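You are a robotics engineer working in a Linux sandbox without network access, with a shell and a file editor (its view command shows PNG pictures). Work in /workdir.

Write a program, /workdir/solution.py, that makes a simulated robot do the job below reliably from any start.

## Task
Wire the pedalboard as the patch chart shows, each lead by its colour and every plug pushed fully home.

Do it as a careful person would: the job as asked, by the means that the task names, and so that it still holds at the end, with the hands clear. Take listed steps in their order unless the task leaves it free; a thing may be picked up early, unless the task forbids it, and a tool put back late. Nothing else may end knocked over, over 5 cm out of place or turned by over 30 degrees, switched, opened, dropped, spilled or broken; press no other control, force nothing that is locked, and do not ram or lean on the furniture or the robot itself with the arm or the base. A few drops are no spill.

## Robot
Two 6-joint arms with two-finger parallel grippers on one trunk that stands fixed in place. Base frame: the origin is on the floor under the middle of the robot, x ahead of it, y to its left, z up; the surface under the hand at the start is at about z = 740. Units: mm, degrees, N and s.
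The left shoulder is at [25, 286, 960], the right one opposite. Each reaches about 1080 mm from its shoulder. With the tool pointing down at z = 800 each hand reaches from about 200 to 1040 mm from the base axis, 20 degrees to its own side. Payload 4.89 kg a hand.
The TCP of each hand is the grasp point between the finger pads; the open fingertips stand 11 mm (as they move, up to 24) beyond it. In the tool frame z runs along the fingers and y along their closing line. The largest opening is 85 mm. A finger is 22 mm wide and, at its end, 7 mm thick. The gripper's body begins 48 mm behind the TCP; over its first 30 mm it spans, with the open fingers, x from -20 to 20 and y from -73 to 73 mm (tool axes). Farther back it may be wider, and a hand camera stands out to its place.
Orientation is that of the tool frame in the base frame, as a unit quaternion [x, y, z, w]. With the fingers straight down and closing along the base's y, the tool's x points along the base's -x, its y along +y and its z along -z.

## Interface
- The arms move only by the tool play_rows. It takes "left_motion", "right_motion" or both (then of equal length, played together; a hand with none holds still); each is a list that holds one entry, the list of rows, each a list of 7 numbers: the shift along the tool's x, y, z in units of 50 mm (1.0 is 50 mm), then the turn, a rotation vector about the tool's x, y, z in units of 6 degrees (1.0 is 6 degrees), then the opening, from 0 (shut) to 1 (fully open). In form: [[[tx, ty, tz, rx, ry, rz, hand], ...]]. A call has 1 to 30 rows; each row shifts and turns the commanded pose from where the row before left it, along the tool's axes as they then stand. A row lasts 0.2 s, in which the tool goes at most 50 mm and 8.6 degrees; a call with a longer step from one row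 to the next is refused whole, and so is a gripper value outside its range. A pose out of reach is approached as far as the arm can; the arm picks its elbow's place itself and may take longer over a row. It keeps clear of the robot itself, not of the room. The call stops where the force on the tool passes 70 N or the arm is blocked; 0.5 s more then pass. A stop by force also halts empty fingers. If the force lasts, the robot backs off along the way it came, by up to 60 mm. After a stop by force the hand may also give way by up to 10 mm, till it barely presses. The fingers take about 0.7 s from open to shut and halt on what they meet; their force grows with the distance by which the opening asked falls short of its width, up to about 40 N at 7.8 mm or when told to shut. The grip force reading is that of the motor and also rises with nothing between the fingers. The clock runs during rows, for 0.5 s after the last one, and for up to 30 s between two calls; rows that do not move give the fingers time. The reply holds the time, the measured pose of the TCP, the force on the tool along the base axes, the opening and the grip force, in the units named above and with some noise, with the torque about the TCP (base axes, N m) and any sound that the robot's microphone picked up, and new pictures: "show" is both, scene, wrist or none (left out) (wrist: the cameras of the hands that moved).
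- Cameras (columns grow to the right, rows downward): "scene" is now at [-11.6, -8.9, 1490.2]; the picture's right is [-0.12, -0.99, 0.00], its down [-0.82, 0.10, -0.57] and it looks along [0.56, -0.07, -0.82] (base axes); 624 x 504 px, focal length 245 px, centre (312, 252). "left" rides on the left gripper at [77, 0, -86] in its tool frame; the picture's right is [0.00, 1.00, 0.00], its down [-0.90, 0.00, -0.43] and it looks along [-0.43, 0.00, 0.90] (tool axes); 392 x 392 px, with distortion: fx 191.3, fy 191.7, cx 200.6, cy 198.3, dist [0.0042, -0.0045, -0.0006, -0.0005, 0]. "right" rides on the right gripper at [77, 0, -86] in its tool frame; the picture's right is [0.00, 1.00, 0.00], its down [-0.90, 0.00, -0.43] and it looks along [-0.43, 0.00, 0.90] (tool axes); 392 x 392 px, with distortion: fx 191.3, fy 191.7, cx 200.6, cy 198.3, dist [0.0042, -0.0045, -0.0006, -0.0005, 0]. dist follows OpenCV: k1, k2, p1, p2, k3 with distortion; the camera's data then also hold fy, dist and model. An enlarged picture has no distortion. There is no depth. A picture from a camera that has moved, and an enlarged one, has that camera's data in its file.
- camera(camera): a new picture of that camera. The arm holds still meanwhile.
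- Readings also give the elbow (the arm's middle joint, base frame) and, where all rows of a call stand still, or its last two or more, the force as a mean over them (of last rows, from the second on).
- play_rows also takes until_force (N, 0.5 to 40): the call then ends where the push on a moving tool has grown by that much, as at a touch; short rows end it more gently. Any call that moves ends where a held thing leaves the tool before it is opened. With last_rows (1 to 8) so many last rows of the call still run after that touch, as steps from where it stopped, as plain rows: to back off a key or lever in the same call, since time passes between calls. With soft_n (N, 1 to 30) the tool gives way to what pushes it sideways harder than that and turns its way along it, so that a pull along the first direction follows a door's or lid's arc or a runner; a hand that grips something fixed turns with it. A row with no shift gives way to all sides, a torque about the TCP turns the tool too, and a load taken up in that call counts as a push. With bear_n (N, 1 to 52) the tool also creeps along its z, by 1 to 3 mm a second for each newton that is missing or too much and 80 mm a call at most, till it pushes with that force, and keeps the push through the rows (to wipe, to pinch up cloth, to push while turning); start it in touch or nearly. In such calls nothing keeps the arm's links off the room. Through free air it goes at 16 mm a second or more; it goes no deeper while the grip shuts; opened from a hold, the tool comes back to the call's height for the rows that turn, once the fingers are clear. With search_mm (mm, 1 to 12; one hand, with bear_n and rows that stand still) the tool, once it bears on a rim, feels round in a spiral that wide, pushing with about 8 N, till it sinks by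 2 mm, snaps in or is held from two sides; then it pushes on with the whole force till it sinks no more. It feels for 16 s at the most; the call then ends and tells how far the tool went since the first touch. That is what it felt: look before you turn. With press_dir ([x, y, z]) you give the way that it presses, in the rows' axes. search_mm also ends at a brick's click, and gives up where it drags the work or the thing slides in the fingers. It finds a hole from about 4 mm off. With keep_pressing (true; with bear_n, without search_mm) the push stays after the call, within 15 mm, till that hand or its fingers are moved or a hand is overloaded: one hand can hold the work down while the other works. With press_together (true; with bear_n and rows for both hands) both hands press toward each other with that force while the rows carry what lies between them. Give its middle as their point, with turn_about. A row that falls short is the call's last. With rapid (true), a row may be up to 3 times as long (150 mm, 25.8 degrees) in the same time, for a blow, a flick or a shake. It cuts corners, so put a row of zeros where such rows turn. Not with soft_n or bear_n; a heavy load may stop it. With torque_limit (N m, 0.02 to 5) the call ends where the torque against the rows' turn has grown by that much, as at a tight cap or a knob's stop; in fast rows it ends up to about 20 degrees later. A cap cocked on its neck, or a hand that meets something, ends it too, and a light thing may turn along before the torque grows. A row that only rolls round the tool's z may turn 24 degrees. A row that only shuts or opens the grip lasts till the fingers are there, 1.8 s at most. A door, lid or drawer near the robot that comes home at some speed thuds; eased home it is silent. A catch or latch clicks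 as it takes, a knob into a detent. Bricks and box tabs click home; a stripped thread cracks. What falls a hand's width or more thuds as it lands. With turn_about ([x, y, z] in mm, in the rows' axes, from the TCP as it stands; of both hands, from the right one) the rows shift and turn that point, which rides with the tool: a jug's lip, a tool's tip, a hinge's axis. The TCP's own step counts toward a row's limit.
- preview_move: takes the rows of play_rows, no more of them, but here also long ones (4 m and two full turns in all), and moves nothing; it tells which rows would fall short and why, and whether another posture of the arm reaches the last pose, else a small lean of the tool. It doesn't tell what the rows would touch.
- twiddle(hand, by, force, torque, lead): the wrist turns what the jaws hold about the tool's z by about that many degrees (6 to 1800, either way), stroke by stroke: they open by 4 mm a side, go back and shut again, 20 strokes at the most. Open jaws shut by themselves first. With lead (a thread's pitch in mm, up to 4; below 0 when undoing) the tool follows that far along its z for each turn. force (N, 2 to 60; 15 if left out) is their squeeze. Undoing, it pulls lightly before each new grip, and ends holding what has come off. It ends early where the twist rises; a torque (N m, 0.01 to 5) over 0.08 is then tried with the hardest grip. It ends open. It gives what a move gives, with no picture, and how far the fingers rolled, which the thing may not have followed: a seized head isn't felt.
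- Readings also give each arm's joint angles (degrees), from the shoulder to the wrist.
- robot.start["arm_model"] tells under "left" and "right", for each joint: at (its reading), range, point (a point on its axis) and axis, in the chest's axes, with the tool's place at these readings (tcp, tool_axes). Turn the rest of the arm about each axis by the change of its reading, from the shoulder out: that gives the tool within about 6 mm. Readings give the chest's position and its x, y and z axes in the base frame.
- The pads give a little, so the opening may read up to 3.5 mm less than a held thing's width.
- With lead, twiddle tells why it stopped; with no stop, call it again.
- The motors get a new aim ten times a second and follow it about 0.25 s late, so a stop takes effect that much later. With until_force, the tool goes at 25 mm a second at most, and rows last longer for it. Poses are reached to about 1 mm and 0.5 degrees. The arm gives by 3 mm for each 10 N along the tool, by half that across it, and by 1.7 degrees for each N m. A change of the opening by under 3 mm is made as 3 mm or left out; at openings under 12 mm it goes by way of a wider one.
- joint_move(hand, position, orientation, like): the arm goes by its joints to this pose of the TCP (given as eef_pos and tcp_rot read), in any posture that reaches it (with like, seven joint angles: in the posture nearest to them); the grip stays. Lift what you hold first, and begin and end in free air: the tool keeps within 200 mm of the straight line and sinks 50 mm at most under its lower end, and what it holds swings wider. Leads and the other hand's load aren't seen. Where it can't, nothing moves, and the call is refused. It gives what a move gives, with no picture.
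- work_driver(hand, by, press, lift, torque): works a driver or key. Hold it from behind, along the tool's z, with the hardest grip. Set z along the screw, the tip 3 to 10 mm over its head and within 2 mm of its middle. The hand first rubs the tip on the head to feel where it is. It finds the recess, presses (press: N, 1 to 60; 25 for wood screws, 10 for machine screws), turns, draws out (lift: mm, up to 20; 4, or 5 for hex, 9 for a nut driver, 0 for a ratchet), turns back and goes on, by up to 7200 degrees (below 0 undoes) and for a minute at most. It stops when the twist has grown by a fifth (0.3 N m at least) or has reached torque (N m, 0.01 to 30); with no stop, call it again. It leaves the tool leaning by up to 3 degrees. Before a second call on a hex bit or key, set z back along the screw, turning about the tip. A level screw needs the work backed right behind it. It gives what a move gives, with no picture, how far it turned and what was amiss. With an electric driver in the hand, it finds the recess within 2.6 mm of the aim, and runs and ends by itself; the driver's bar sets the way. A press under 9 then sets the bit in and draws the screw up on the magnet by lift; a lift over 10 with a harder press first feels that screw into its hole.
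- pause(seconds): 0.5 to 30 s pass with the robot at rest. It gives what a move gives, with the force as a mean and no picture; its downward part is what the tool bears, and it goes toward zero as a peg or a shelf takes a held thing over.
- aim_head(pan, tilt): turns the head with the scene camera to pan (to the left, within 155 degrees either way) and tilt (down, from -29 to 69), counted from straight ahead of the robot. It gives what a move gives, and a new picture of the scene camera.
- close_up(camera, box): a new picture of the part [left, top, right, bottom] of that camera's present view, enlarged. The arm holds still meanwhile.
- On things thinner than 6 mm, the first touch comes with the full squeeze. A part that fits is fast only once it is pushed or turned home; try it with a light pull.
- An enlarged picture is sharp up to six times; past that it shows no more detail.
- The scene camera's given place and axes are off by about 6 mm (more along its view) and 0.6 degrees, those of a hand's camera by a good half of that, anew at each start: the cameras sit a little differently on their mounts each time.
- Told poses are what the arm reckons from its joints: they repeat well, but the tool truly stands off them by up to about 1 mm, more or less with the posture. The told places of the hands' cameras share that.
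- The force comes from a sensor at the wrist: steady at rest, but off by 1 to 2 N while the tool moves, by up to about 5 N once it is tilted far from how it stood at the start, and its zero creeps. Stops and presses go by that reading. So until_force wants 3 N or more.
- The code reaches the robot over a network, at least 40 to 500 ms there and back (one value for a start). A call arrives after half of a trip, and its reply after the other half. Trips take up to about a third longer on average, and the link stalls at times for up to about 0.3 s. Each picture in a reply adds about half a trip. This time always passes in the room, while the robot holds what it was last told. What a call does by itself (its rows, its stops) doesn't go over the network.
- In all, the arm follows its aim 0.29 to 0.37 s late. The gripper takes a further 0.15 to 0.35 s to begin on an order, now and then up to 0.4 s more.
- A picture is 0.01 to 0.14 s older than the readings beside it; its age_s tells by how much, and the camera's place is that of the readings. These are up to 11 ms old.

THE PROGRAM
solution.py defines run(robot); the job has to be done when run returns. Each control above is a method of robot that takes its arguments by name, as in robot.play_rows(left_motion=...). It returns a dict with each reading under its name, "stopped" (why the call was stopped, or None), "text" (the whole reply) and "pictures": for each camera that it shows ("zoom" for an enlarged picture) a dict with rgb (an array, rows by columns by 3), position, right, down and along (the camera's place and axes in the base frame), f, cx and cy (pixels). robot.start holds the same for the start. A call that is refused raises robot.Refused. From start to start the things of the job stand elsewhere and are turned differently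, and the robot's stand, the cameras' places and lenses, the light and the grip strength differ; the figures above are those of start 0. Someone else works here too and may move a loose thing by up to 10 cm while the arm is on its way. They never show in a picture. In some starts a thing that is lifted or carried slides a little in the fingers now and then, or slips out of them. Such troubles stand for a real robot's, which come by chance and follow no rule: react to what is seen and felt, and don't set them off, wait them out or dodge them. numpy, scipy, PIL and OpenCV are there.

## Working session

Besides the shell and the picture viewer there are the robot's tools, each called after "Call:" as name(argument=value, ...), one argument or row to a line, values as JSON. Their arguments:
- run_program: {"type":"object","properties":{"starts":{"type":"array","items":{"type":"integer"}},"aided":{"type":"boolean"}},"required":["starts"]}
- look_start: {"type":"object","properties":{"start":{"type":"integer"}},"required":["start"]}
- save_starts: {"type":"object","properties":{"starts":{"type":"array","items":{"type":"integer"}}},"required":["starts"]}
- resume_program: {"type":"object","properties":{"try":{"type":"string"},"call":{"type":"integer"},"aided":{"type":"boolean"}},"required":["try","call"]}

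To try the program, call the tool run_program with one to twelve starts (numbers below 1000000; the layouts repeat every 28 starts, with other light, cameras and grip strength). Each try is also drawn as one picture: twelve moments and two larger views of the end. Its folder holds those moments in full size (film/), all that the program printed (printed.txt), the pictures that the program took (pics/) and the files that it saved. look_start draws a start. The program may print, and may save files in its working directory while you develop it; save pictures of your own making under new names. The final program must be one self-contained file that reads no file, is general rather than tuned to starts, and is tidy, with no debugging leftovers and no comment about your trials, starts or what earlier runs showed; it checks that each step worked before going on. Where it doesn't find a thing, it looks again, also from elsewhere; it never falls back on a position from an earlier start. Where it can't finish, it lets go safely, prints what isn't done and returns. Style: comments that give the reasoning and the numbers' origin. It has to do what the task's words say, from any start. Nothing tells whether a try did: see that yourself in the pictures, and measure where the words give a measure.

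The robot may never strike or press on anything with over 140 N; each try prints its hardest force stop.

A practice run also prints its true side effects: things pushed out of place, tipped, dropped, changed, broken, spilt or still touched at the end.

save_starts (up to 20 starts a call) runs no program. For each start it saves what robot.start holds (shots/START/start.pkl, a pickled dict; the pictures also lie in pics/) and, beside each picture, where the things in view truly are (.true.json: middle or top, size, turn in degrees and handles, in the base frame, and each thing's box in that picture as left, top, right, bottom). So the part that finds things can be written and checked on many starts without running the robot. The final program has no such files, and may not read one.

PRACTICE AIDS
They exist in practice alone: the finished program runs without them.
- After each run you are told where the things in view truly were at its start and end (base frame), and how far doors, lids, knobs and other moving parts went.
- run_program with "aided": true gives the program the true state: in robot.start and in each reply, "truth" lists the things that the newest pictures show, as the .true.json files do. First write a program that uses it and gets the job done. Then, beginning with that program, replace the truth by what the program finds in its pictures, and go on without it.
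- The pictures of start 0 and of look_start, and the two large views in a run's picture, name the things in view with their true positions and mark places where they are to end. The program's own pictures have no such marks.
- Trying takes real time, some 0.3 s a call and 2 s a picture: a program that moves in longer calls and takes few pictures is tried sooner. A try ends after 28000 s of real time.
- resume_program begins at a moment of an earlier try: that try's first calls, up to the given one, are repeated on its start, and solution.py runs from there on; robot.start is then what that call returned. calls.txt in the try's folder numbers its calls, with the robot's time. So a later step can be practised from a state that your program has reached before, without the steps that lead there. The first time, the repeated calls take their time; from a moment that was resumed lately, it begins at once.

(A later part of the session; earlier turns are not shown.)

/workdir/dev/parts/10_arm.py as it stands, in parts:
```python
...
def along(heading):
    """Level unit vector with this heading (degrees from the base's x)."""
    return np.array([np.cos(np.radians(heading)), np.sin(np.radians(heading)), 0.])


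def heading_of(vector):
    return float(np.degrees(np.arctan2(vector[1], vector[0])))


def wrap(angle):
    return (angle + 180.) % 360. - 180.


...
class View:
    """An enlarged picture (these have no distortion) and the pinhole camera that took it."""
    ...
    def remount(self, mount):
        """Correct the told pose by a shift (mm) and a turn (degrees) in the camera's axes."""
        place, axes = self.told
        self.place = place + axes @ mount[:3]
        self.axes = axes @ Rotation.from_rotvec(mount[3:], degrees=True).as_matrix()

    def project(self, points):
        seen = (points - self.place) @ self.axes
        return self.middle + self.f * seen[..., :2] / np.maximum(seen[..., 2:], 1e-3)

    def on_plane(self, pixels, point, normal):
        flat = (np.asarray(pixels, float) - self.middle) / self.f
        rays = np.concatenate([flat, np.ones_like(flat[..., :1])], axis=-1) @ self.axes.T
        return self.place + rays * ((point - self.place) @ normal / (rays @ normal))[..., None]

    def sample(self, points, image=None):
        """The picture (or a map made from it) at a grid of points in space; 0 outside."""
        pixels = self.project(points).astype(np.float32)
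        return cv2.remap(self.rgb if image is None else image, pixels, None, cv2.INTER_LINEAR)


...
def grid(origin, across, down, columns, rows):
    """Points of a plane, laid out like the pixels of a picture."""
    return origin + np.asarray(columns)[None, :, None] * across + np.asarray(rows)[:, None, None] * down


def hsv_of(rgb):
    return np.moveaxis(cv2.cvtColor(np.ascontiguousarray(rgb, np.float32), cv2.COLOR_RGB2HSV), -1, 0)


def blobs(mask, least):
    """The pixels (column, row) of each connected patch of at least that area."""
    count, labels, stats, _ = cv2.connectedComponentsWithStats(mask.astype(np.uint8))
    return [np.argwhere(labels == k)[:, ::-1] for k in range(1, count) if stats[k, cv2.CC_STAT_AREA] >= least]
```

View /workdir/dev/t.png

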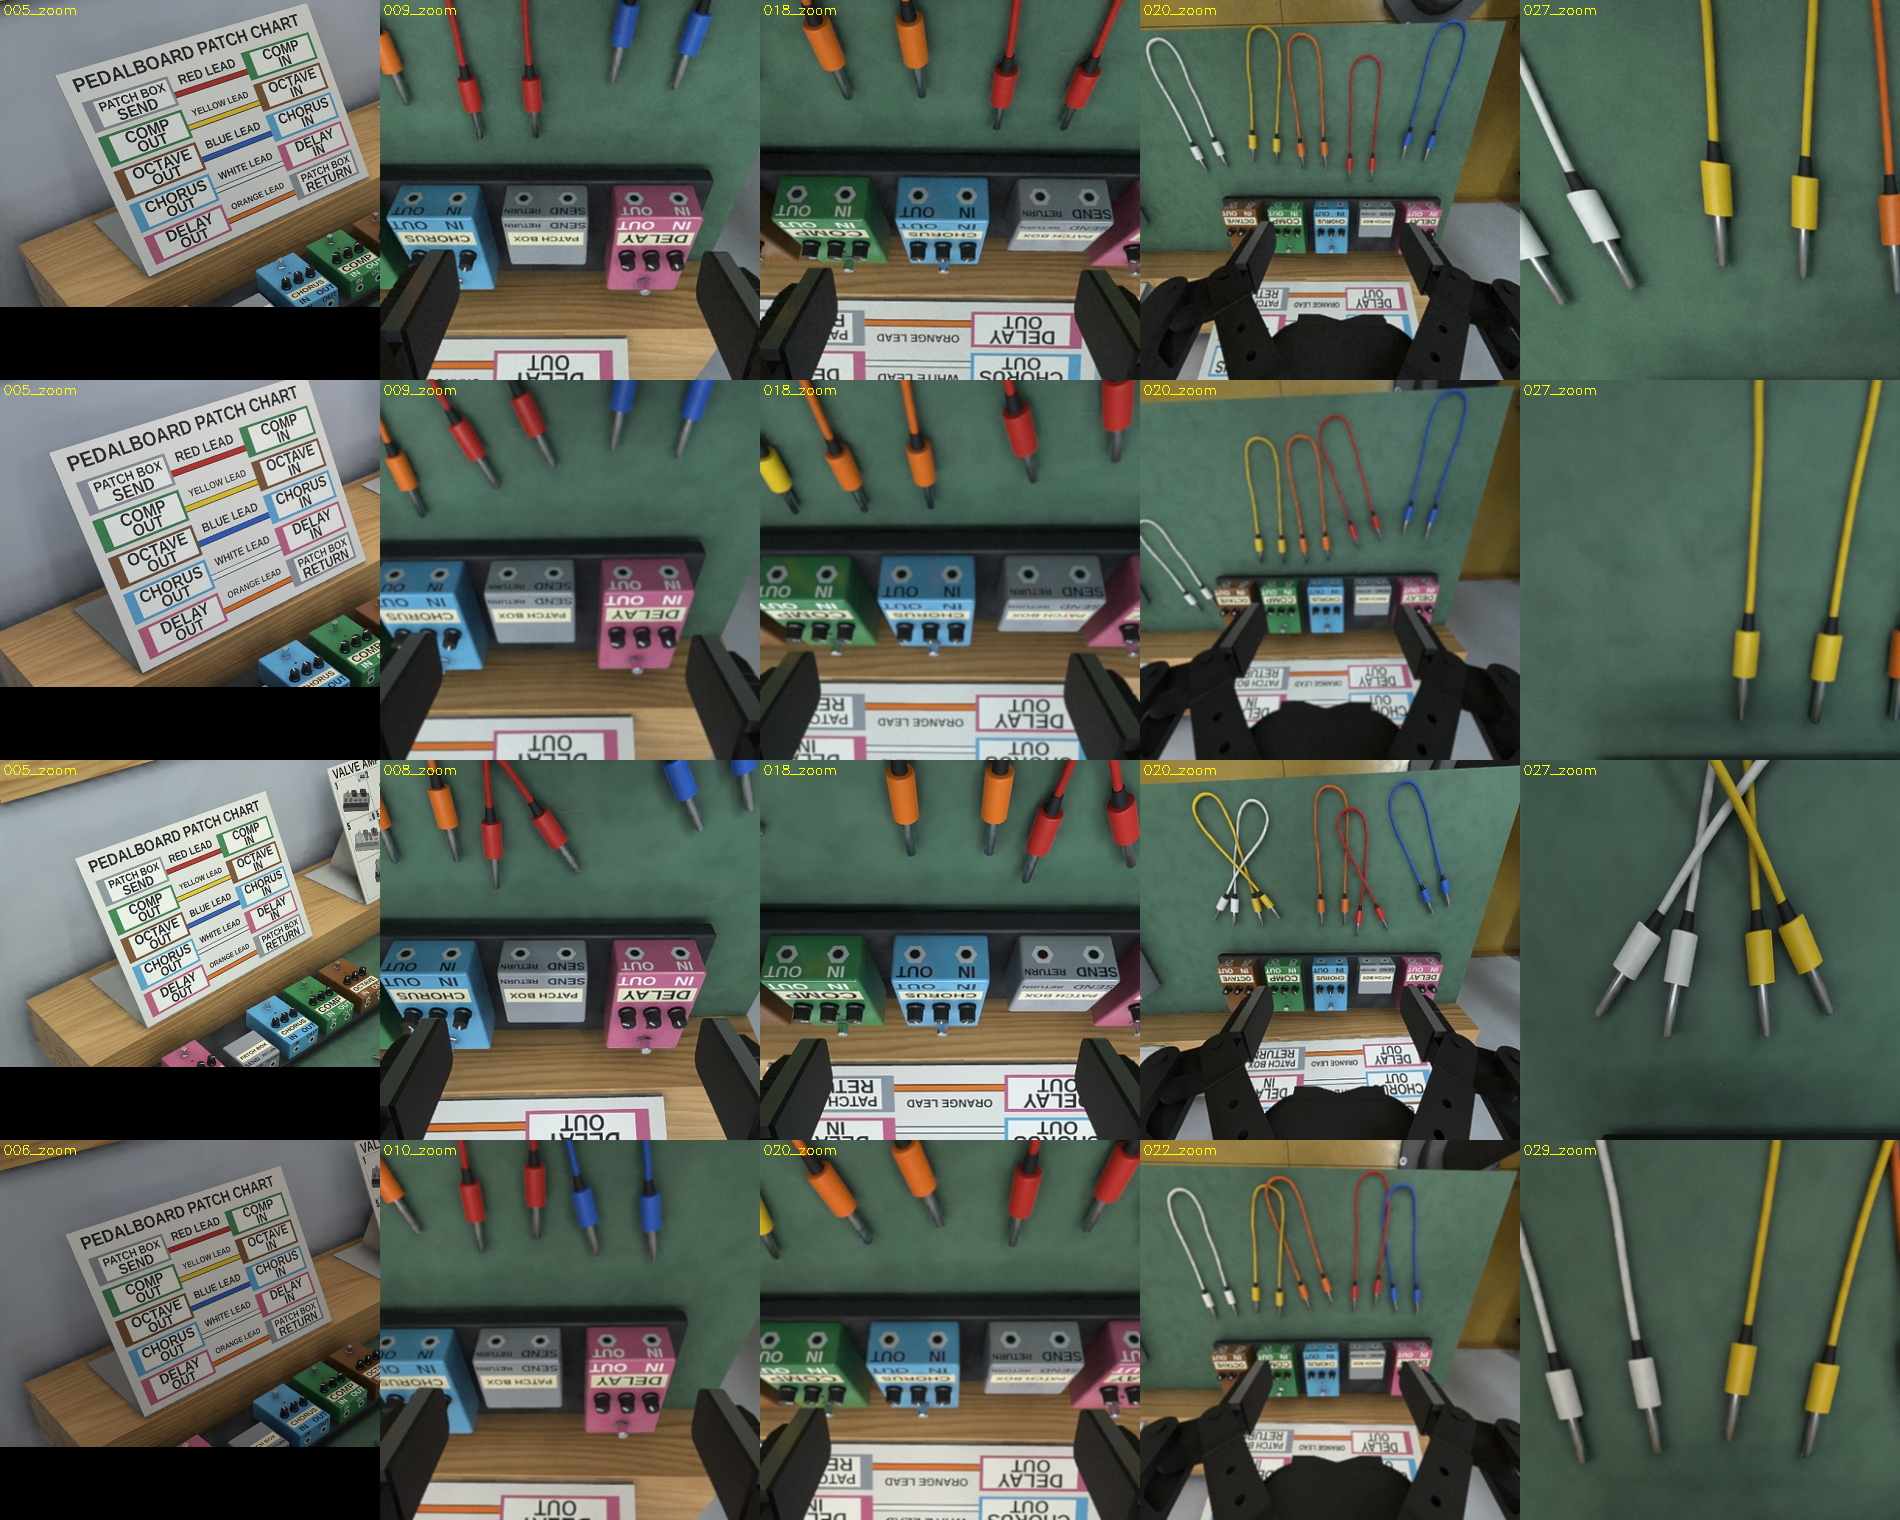

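View /workdir/dev/t2.png

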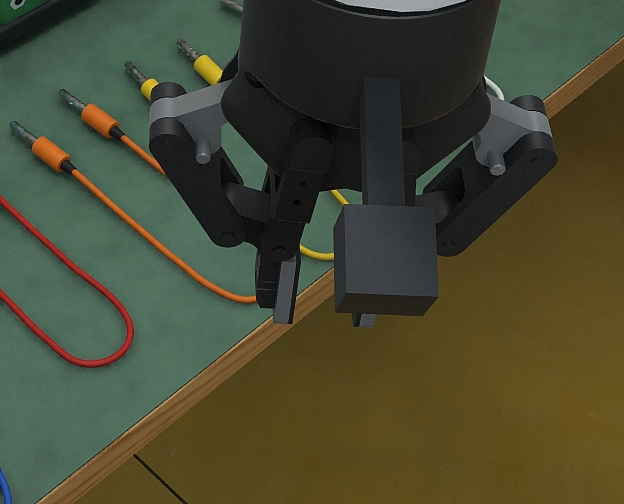

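```bash
cd /workdir/dev; cat > parts/20_board.py <<'E'


# ---------------------------------------------------------------- the pedalboard

class Board:
    """The row of jacks: its middle, and the heading in which the plugs go in."""

    # Five boxes 95 mm apart, each with two jacks 38 mm apart, 44 mm over the bench.
    BOXES = 95. * np.arange(-2, 3)
    JACKS = np.ravel(BOXES[:, None] + [-19., 19.])
    JACK_HEIGHT = 44.

    def __init__(self, middle, heading):
        self.middle, self.heading = np.array(middle, float), heading
        self.inward, self.right = along(heading), along(heading - 90.)

    def at(self, right, inward=0., up=0.):
        return self.middle + right * self.right + inward * self.inward + up * UP

    def jack(self, number):
        return self.at(self.JACKS[number])

    def local(self, points):
        return (points - self.middle) @ np.column_stack([self.right, self.inward, UP])

    def room_at(self, points):
        """Level distance to the board, which is 490 x 150 mm and begins 3 mm before the jacks."""
        beyond = np.abs(self.local(points)[..., :2] - [0., 72.]) - [245., 75.]
        return np.linalg.norm(np.maximum(beyond, 0.), axis=-1)


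def box_colour(rgb):
    """Which box has this paint; the chart's tabs are printed in the same colours."""
    hue, saturation, _ = hsv_of(np.median(rgb.reshape(-1, 3), axis=0)[None, None])[:, 0, 0]
    if saturation < 0.22:
        return 'grey'
    return min(BOX_HUES, key=lambda name: abs(wrap(hue - BOX_HUES[name])))


def rough_board(view, bench):
    """The board from the head's picture, to some 30 mm: the big pink and light blue patches at
    the height of the pedals' tops lie a whole number of boxes apart."""
    step = 3.
    points = grid(np.array([1400., 700., bench + 66.]), along(-90.), along(180.),
                  np.arange(0., 1400., step), np.arange(0., 1100., step))
    hue, saturation, value = hsv_of(view.sample(points))
    patches = []
    for name in ('pink', 'blue'):
        mask = (abs(wrap(hue - BOX_HUES[name])) < 15.) & (saturation > 0.3) & (value > 0.12)
        # Closing bridges the label and the knobs. A pedal then covers 6000 to 14000 mm2.
        mask = cv2.morphologyEx(mask.astype(np.uint8), cv2.MORPH_CLOSE, np.ones((9, 9)))
        patches.append([points[blob[:, 1], blob[:, 0]].mean(axis=0)
                        for blob in blobs(mask, 5000. / step ** 2) if len(blob) * step ** 2 < 20000.])
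    for pink, blue in itertools.product(*patches):
        # The blue pedal stands in the middle, the pink one two places to its left. The patches
        # take in the front faces too, so their middles lie only 45 mm behind the jacks.
        if abs(np.linalg.norm(blue - pink) - 190.) < 25.:
            heading = heading_of(blue - pink) + 90.
            return Board(np.r_[blue[:2], bench + Board.JACK_HEIGHT] - 45. * along(heading), heading)
    return None


def find_holes(view, board, left, right, height):
    """Pixels of the jacks in a strip of the board's front: dark 7.5 mm holes in 14 mm nuts."""
    step = 0.4
    points = grid(board.middle, board.right, UP, np.arange(left, right, step), np.arange(-height, height, step))
    light = view.sample(points).mean(axis=2)
    x, y = np.meshgrid(*[np.arange(-17, 18) * step] * 2)
    radius, sector = np.hypot(x, y), np.floor(np.degrees(np.arctan2(y, x)) / 45.) % 8

    def mean_over(mask):
        return cv2.filter2D(light, -1, mask / mask.sum(), borderType=cv2.BORDER_CONSTANT)

    hole = mean_over(radius < 2.8)
    nut = np.array([mean_over((radius > 4.5) & (radius < 6.6) & (sector == k)) for k in range(8)])
    # Letters and knobs are dark too, but not light all the way round.
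    ringed = (nut.min(axis=0) - hole) / (nut.mean(axis=0) + 0.05)
    contrast = cv2.GaussianBlur(nut.mean(axis=0) - mean_over(radius < 3.7), (0, 0), 1.)
    pixels = []
    for row, column in np.argwhere((contrast == cv2.dilate(contrast, np.ones((21, 21)))) & (ringed > 0.22)):
        near = (slice(max(row - 5, 0), row + 6), slice(max(column - 5, 0), column + 6))
        weight = np.maximum(contrast[near] - 0.7 * contrast[row, column], 0.)
        pixels.append(view.project(np.tensordot(weight, points[near], 2) / weight.sum()))
    return pixels


def match_jacks(view, board, pixels):
    """Number the holes by the placing of the row that explains most of them; it must lie within
    half a box of the expected one, as the row repeats. Returns the board and {jack: pixel}."""
    best = board, {}
    if not pixels:
        return best
    points = view.on_plane(pixels, board.middle, UP)
    trials = [(point, board.heading) for point in points]
    trials += [(a, heading_of(b - a) + 90.) for a, b in itertools.permutations(points, 2)
               if abs(wrap(heading_of(b - a) + 90. - board.heading)) < 10.]
    least = np.inf
    for (point, heading), offset in itertools.product(trials, Board.JACKS):
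        trial = Board(point - offset * along(heading - 90.), heading)
        if abs(board.local(trial.middle)[0]) > 46. or abs(board.local(trial.middle)[1]) > 60.:
            continue
        misses = np.linalg.norm(trial.at(Board.JACKS[:, None])[:, None] - points, axis=2)
        # A wrong height stretches the row by a few per cent; of equals the nearest placing wins.
        cost = np.minimum(misses.min(axis=1), 8.).sum() + 0.02 * np.linalg.norm(trial.middle - board.middle)
        if cost < least:
            least = cost
            best = trial, {k: pixels[row.argmin()] for k, row in enumerate(misses) if row.min() < 6.}
    return best


def fit_board(sightings, board, mount, fit_mount):
    """The board's pose, and if asked the hand camera's true seat on its mount, from holes seen
    in several views: [(view, {jack: pixel})]. Returns both and the mean miss in mm."""
    # The seat is off by about 3 mm and 0.35 degrees; a sighting is good to about 0.4 mm.
    slack = np.r_[30., 30., 3., 3., np.array([3., 3., 3., .35, .35, .35]) * (1. if fit_mount else 1e-3)]

    def unpack(x):
        x = x * slack
        return Board(board.middle + x[:3], board.heading + x[3]), mount + x[4:]

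    def misses(x):
        trial, seat = unpack(x)
        rows = []
        for view, holes in sightings:
            view.remount(seat)
            for number, pixel in holes.items():
                jack = trial.jack(number)
                rows.append((view.project(jack) - pixel) * np.linalg.norm(jack - view.place) / view.f)
        return np.concatenate(rows)

    fit = least_squares(lambda x: np.r_[misses(x) / 0.4, x], np.zeros(10), loss='soft_l1', f_scale=2.)
    return *unpack(fit.x), float(np.abs(misses(fit.x)).mean())


def word_width(rgb, step):
    """Width of the one word on an evenly coloured strip, from its ink's spread along the strip."""
    paper = np.median(np.concatenate([rgb[:, :2], rgb[:, -2:]], axis=1), axis=(0, 1))
    ink = np.abs(rgb - paper).mean(axis=2).max(axis=0)
    inked = np.flatnonzero(ink > 0.45 * np.percentile(ink, 95))
    return (inked[-1] - inked[0]) * step if len(inked) else 0.


def name_jacks(sightings, board):
    """{(box colour, word): jack}. Of a box's two words the short one is IN or SEND, the long one
    OUT or RETURN. None if the pictures leave a doubt."""
    names, step = {}, 0.4
    for box, offset in enumerate(Board.BOXES):
        views = [view for view, holes in sightings if 2 * box in holes and 2 * box + 1 in holes]
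        if not views:
            return None

        def front(right, half_width, bottom, top):
            # The painted face lies 2 mm behind the nuts.
            points = grid(board.at(right, 2.), board.right, UP,
                          np.arange(-half_width, half_width, step), np.arange(bottom, top, step))
            return np.median([view.sample(points) for view in views], axis=0)

        colour = box_colour(front(offset, 8., -10., 5.))
        # The words stand 9 to 18 mm over their jacks.
        widths = [word_width(front(offset + side * 16.5, 16.5, 10., 17.), step) for side in (-1., 1.)]
        if max(widths) < 1.08 * min(widths):
            return None
        names[colour, 'short'], names[colour, 'long'] = 2 * box + np.argsort(widths)
    return names if len(names) == len(Board.JACKS) else None
E
cat > parts/00_head.py <<'E'
"""Wire the pedalboard as its patch chart shows."""
import itertools

import cv2
import numpy as np
from scipy.optimize import least_squares
from scipy.spatial.transform import Rotation

UP = np.array([0., 0., 1.])

# Hues (degrees) of the boxes' paints and of the leads; the fifth box is grey, the fifth lead white.
BOX_HUES = {'pink': 338., 'blue': 202., 'green': 135., 'brown': 26.}
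LEAD_HUES = {'red': 2., 'orange': 24., 'yellow': 50., 'blue': 221.}
E
cat > load.py <<'E'
import glob, pickle, os, sys, time
for _f in sorted(glob.glob('/workdir/dev/parts/*.py')): exec(compile(open(_f).read(),_f,'exec'))
np.set_printoptions(suppress=True,linewidth=200,precision=2)
def show(name,rows):
    rows=[np.hstack([np.pad(i,((0,max(j.shape[0] for j in r)-i.shape[0]),(0,2),(0,0))) for i in r]) for r in rows]
    W=max(r.shape[1] for r in rows)
    cv2.imwrite(name,(np.clip(np.vstack([np.pad(r,((0,2),(0,W-r.shape[1]),(0,0))) for r in rows]),0,1)*255).astype('u1')[:,:,::-1])
E
cat > t_board.py <<'E'
from load import *
out=[]
for d in sorted(glob.glob('runs/008*')):
    st,log=pickle.load(open(d+'/log.pkl','rb'))
    V=lambda tag:[View(r['pictures']['zoom']) for t,r in log if t==tag]
    t0=time.time()
    b=rough_board(V('wide')[0],740.); S=[]; b0=b
    for v in V('cal'):
        px=find_holes(v,b,-290,290,45); b,h=match_jacks(v,b,px); S.append((v,h)); print('  ',len(px),sorted(h),end='')
    b,m,e=fit_board(S,b,np.zeros(6),True)
    tr=[t for _,r in log for t in r['truth'] if t['name']=='pedalboard']
    print('\n',d,b0.local(b.middle),b.at(0,72),round(b.heading-90,2),m,round(e,2),[(t['centre'],t['yaw']) for t in tr[:1]],round(time.time()-t0,1))
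    print({k:int(v) for k,v in (name_jacks(S,b) or {}).items()})
    row=[]
    for box,o in enumerate(Board.BOXES):
        vs=[v for v,h in S if 2*box in h and 2*box+1 in h]
        im=np.median([v.sample(grid(b.at(o,2.),b.right,-UP,np.arange(-40,40,.3),np.arange(-25,15,.3))) for v in vs],axis=0); row.append(im)
        print([round(word_width(np.median([v.sample(grid(b.at(o+s*16.5,2.),b.right,UP,np.arange(-16.5,16.5,.4),np.arange(10,17,.4))) for v in vs],axis=0),.4),1) for s in (-1,1)],end='')
    print(); out.append(row); pickle.dump((b.middle,b.heading,m),open(f'cal_{d.split("/")[1]}.pkl','wb'))
show('t.png',out)
E
python3 t_board.py
```

```text
   6 [0, 1, 2, 3, 4, 5]   6 [4, 5, 6, 7, 8, 9]   4 [4, 5, 6, 7]   5 [1, 2, 3, 4, 5]   6 [2, 3, 4, 5, 6, 7]
 runs/008_start12 [11.59  4.12 -1.23] [848.71  85.74 782.77] -46.97 [-1.59  1.57  5.47 -0.26  0.09 -0.29] 0.07 [([850.0, 86.0, 780.0], -47.0)] 0.9
{}
[np.float64(11.2), np.float64(25.6)][np.float64(28.8), np.float64(28.4)][np.float64(9.6), np.float64(24.4)][np.float64(11.2), np.float64(26.0)][np.float64(11.2), np.float64(26.0)]
   6 [0, 1, 2, 3, 4, 5]   6 [4, 5, 6, 7, 8, 9]   4 [4, 5, 6, 7]   5 [1, 2, 3, 4, 5]   6 [2, 3, 4, 5, 6, 7]
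 runs/008_start15 [15.49  4.38 -0.07] [809.46  60.96 783.93] -45.86 [ 2.88 -0.74 -0.5   0.   -0.16 -0.36] 0.04 [([809.0, 61.0, 780.0], -46.0)] 0.8
{}
[np.float64(12.0), np.float64(26.0)][np.float64(28.8), np.float64(28.4)][np.float64(10.8), np.float64(24.4)][np.float64(12.0), np.float64(26.0)][np.float64(12.0), np.float64(26.4)]
   6 [0, 1, 2, 3, 4, 5]   6 [4, 5, 6, 7, 8, 9]   5 [4, 5, 6, 7, 8]   5 [1, 2, 3, 4, 5]   6 [2, 3, 4, 5, 6, 7]
 runs/008_start16 [ 7.95 -5.1  -1.17] [847.32  14.23 782.83] -43.17 [ 0.31 -1.59 -3.12  0.05 -0.01 -0.3 ] 0.14 [([848.0, 13.0, 780.0], -43.0)] 0.9
{}
[np.float64(11.2), np.float64(26.0)][np.float64(28.8), np.float64(28.4)][np.float64(10.8), np.float64(24.4)][np.float64(11.6), np.float64(26.4)][np.float64(11.2), np.float64(26.0)]
   7 [0, 1, 2, 3, 4]   6 [4, 5, 6, 7, 8, 9]   5 [4, 5, 6, 7]   5 [1, 2, 3, 4, 5]   5 [2, 3, 4, 5, 6]
 runs/008_start18 [19.79 -7.78 -1.72] [858.72 158.91 782.28] -45.01 [-1.81  0.51  6.27 -0.34 -0.19 -0.41] 0.06 [([859.0, 161.0, 780.0], -45.0)] 0.9
{}
[np.float64(11.2), np.float64(25.6)][np.float64(28.8), np.float64(28.8)][np.float64(10.8), np.float64(25.6)][np.float64(11.2), np.float64(26.0)][np.float64(11.2), np.float64(25.6)]
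   6 [0, 1, 2, 3, 4, 5]   6 [4, 5, 6, 7, 8, 9]   4 [4, 5, 6, 7]   5 [1, 2, 3, 4, 5]   6 [2, 3, 4, 5, 6, 7]
 runs/008_start22 [ 7.54  3.53 -0.48] [821.29 -29.05 783.52] -47.15 [-3.18 -2.73  0.45 -0.33  0.39  0.12] 0.09 [([822.0, -30.0, 780.0], -47.0)] 0.8
{}
[np.float64(11.2), np.float64(26.0)][np.float64(28.8), np.float64(28.8)][np.float64(10.4), np.float64(25.6)][np.float64(11.2), np.float64(26.0)][np.float64(11.2), np.float64(25.6)]
   5 [0, 1, 2, 3, 4]   6 [4, 5, 6, 7, 8, 9]   5 [3, 4, 5, 6, 7]   5 [1, 2, 3, 4, 5]   7 [1, 2, 3, 4, 5, 6, 7]
 runs/008_start6 [29.71 17.09 -1.2 ] [812.73  51.34 782.8 ] -43.06 [-1.57  1.18 -0.64  0.19  0.05 -0.19] 0.1 [([814.0, 51.0, 780.0], -43.0)] 0.9
{}
[np.float64(11.6), np.float64(26.0)][np.float64(28.8), np.float64(28.4)][np.float64(11.6), np.float64(24.8)][np.float64(12.0), np.float64(26.4)][np.float64(11.6), np.float64(26.0)]
   6 [0, 1, 2, 3, 4, 5]   6 [4, 5, 6, 7, 8, 9]   4 [4, 5, 6, 7]   5 [1, 2, 3, 4, 5]   6 [2, 3, 4, 5, 6, 7]
 runs/008_start8 [ 8.47 13.38 -1.02] [862.12 213.15 782.98] -46.14 [-1.67 -0.31 -3.3  -0.16 -0.14 -0.36] 0.06 [([864.0, 213.0, 780.0], -46.0)] 0.9
{}
[np.float64(11.2), np.float64(26.0)][np.float64(28.8), np.float64(28.8)][np.float64(10.0), np.float64(25.2)][np.float64(11.2), np.float64(26.0)][np.float64(11.2), np.float64(26.0)]
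   7 [0, 1, 2, 3, 4, 5]   6 [4, 5, 6, 7, 8, 9]   4 [4, 5, 6, 7]   5 [1, 2, 3, 4, 5]   6 [2, 3, 4, 5, 6, 7]
 runs/008_start9 [10.74 -6.79 -0.11] [733.99  56.26 783.89] -42.7 [ 1.09  2.2  -0.26 -0.12 -0.07 -0.4 ] 0.05 [([734.0, 55.0, 780.0], -43.0)] 0.9
{}
[np.float64(11.6), np.float64(26.4)][np.float64(28.8), np.float64(28.8)][np.float64(10.0), np.float64(25.2)][np.float64(11.6), np.float64(25.6)][np.float64(11.6), np.float64(26.0)]
```

View /workdir/dev/t.png

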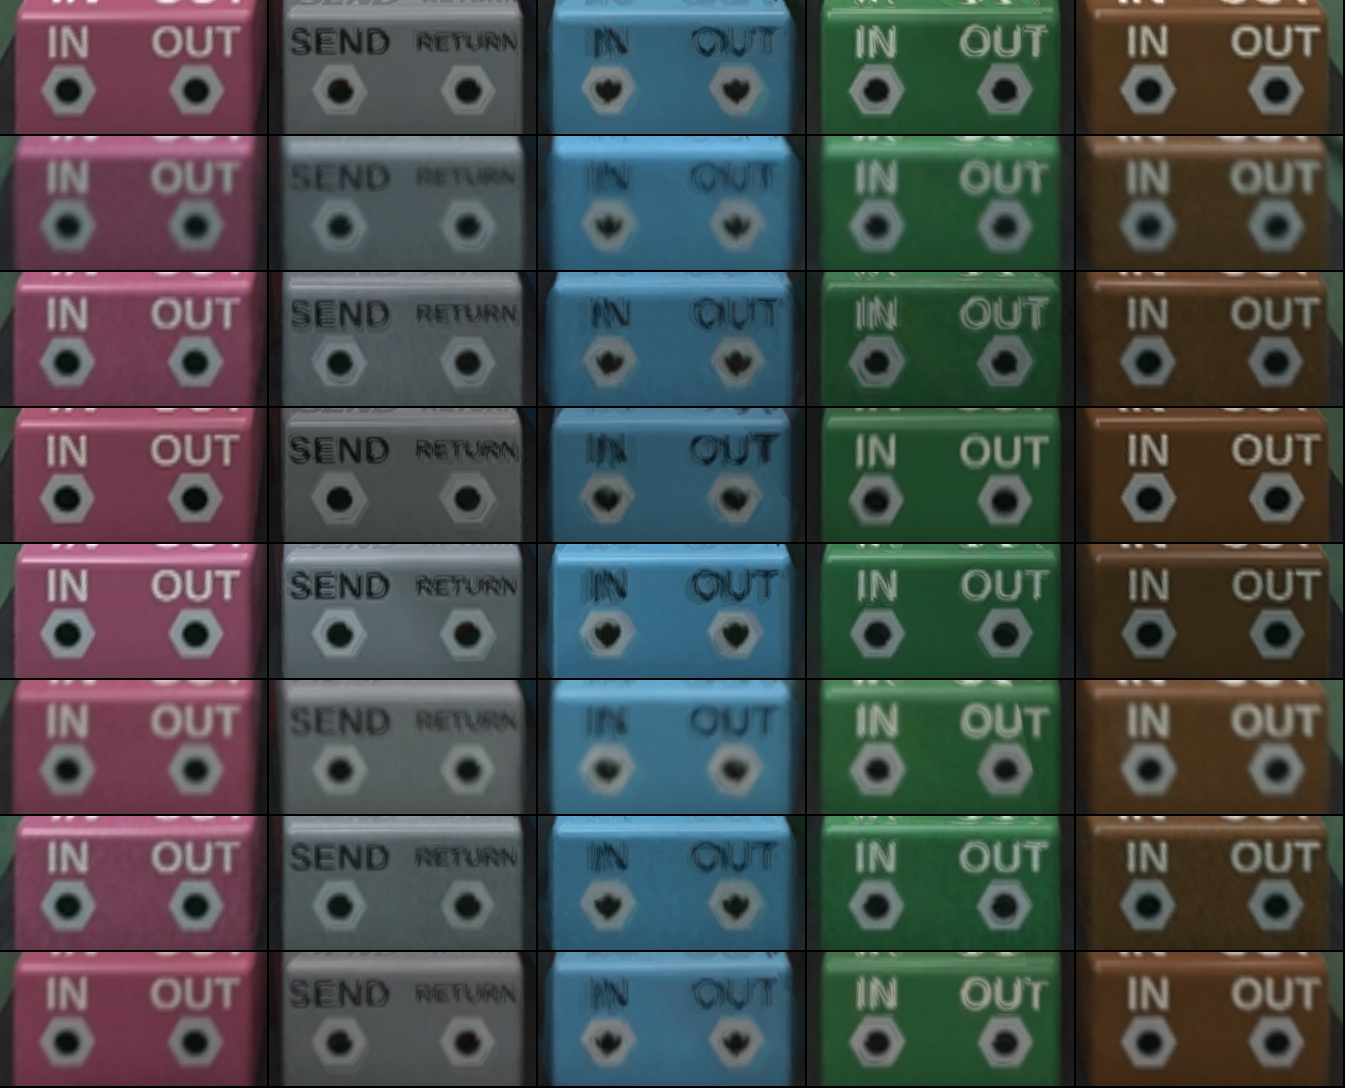

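```bash
cd /workdir/dev; python3 - <<'E'
s=open('parts/20_board.py').read()
a=s.index('def word_width'); 
s=s[:a]+'''def word_length(rgb):
    """Width over height of the one word on an evenly coloured patch: it grows with the number of
    letters, whatever their size."""
    light = rgb.mean(axis=2)
    paper = np.median(np.r_[light[0], light[-1], light[:, 0], light[:, -1]])
    ink = np.abs(light - paper)
    spans = []
    for profile in (ink.max(axis=0), np.percentile(ink, 85, axis=1)):
        spans.append(np.ptp(np.flatnonzero(profile >= 0.5 * np.percentile(profile, 90))) + 1)
    return spans[0] / spans[1]


def name_jacks(sightings, board):
    """{(box colour, 'short' or 'long'): jack}. Of a box's two words the short one is IN or SEND,
    the long one OUT or RETURN. None if the pictures leave a doubt."""
    names, step = {}, 0.25
    for box, offset in enumerate(Board.BOXES):
        views = [view for view, holes in sightings if 2 * box in holes and 2 * box + 1 in holes]
        if not views:
            return None

        def front(right, half_width, bottom, top):
            points = grid(board.at(right), board.right, UP,
                          np.arange(-half_width, half_width, step), np.arange(bottom, top, step))
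            return np.mean([view.sample(points) for view in views], axis=0)

        colour = box_colour(front(offset, 8., -10., 5.))
        # The words stand 10 to 19 mm over the jacks, each in its half of the 70 mm front.
        lengths = [word_length(front(offset + side * 17., 16.5, 8.5, 19.5)) for side in (-1., 1.)]
        if max(lengths) < 1.1 * min(lengths):
            return None
        names[colour, 'short'], names[colour, 'long'] = 2 * box + np.argsort(lengths)
    return names if len(names) == len(Board.JACKS) else None
'''
open('parts/20_board.py','w').write(s)
s=open('t_board.py').read()
s=s.replace("print([round(word_width(np.median([v.sample(grid(b.at(o+s*16.5,2.),b.right,UP,np.arange(-16.5,16.5,.4),np.arange(10,17,.4))) for v in vs],axis=0),.4),1) for s in (-1,1)],end='')","print(np.array([word_length(np.mean([v.sample(grid(b.at(o+s*17),b.right,UP,np.arange(-16.5,16.5,.25),np.arange(8.5,19.5,.25))) for v in vs],axis=0)) for s in (-1,1)]),end='')").replace("; print('  ',len(px),sorted(h),end='')","").replace("print({k:int(v) for k,v in (name_jacks(S,b) or {}).items()})","print([int(v) for k,v in (name_jacks(S,b) or {}).items()],[k[0] for k in name_jacks(S,b) or {}][::2])").replace("print('\\n',d,b0","0 and print(d,b0")
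open('t_board.py','w').write(s)
E
python3 t_board.py
cat > parts/30_chart.py <<'E'


# ---------------------------------------------------------------- the chart

def chart_bars(view):
    """{lead colour: (left end, right end)} of the coloured bars on white paper, in pixels."""
    hue, saturation, value = hsv_of(view.rgb)
    height, width = hue.shape
    bars = {}
    for colour, wanted in LEAD_HUES.items():
        longest = 20.
        for blob in blobs((abs(wrap(hue - wanted)) < 11.) & (saturation > 0.42), 40):
            middle = blob.mean(axis=0)
            way = np.linalg.svd(blob - middle, full_matrices=False)[2][0]
            way *= np.sign(way[0])
            across = np.array([-way[1], way[0]])
            # An evenly filled bar is the root of 12 times as long as its spread.
            length, thickness = (12 ** 0.5 * np.std((blob - middle) @ axis) for axis in (way, across))
            if length < longest or not 5. < length / thickness < 25. or len(blob) < 0.75 * length * thickness:
                continue
            spots = middle + np.outer(np.linspace(-0.3, 0.3, 9), way) * length + across * (thickness + 1.5)
            columns, rows = np.clip(np.round(spots).astype(int), 0, [width - 1, height - 1]).T
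            ink = np.median(value[blob[:, 1], blob[:, 0]])
            # Paper lies under a bar; the brown frames have orange's hue but half its brightness.
            if np.median(saturation[rows, columns]) < 0.2 and 0.65 < ink / np.median(value[rows, columns]) < 1.3:
                longest, bars[colour] = length, (middle - way * length / 2., middle + way * length / 2.)
    return bars


def flatten_chart(view, bars, rows):
    """The table of the chart, face on: 60 px to a row, the bars from column 210 to 330."""
    flat = [(x, 60. * row + 36.) for row in rows for x in (210., 330.)]
    seen = [end for ends in bars for end in ends]
    warp = cv2.findHomography(np.float32(seen), np.float32(flat))[0]
    return cv2.warpPerspective(view.rgb, warp, (540, 300), flags=cv2.INTER_CUBIC)
E
cat > t_chart.py <<'E'
from load import *
out=[]
for d in sorted(glob.glob('runs/008*')):
    st,log=pickle.load(open(d+'/log.pkl','rb'))
    v=[View(r['pictures']['zoom']) for t,r in log if t=='chart'][0]
    b=chart_bars(v); print(d,list(b), list(chart_bars([View(r['pictures']['zoom']) for t,r in log if t=='wide'][0])))
    if len(b)==4: out.append(flatten_chart(v,[b[k] for k in ('red','yellow','blue','orange')],[0,1,2,4]))
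show('t.png',[out[i:i+3] for i in range(0,len(out),3)])
E
python3 t_chart.py
```

```text
[0, 1, 2, 3, 4, 5, 6, 7, 8, 9] ['pink', 'grey', 'blue', 'green', 'brown']
[1.31 2.89][3.87 5.85][1.35 3.  ][1.31 2.81][1.39 2.89]
[0, 1, 2, 3, 4, 5, 6, 7, 8, 9] ['pink', 'grey', 'blue', 'green', 'brown']
[1.3  2.78][3.77 5.67][1.39 3.06][1.3  2.47][1.3  2.76]
[0, 1, 2, 3, 4, 5, 6, 7, 8, 9] ['pink', 'grey', 'blue', 'green', 'brown']
[1.28 2.81][3.87 5.62][1.35 2.92][1.31 2.86][1.31 2.84]
[0, 1, 2, 3, 4, 5, 6, 7, 8, 9] ['pink', 'grey', 'blue', 'green', 'brown']
[1.31 2.89][3.87 5.57][1.32 3.03][1.25 2.97][1.25 2.86]
[0, 1, 2, 3, 4, 5, 6, 7, 8, 9] ['pink', 'grey', 'blue', 'green', 'brown']
[1.28 3.  ][3.74 5.9 ][1.32 2.89][1.25 2.94][1.31 2.89]
[0, 1, 2, 3, 4, 5, 6, 7, 8, 9] ['pink', 'grey', 'blue', 'green', 'brown']
[1.27 2.81][3.74 5.41][1.39 2.91][1.31 2.42][1.27 2.76]
[0, 1, 2, 3, 4, 5, 6, 7, 8, 9] ['pink', 'grey', 'blue', 'green', 'brown']
[1.35 2.86][3.74 5.62][1.35 2.97][1.28 2.84][1.31 2.81]
[0, 1, 2, 3, 4, 5, 6, 7, 8, 9] ['pink', 'grey', 'blue', 'green', 'brown']
[1.24 2.84][3.74 5.67][1.32 2.97][1.34 2.46][1.24 2.71]
runs/008_start12 ['red', 'orange', 'yellow', 'blue'] ['red', 'orange', 'yellow', 'blue']
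runs/008_start15 ['red', 'orange', 'yellow', 'blue'] ['red', 'orange', 'yellow', 'blue']
runs/008_start16 ['red', 'orange', 'yellow', 'blue'] ['orange', 'yellow', 'blue']
runs/008_start18 ['red', 'orange', 'yellow', 'blue'] ['red', 'orange', 'yellow']
runs/008_start22 ['red', 'orange', 'yellow', 'blue'] ['red', 'orange', 'yellow', 'blue']
runs/008_start6 ['red', 'orange', 'yellow', 'blue'] ['red', 'orange', 'yellow', 'blue']
runs/008_start8 ['red', 'orange', 'yellow', 'blue'] ['red', 'orange', 'yellow', 'blue']
runs/008_start9 ['red', 'orange', 'yellow', 'blue'] ['red', 'orange', 'yellow', 'blue']
```

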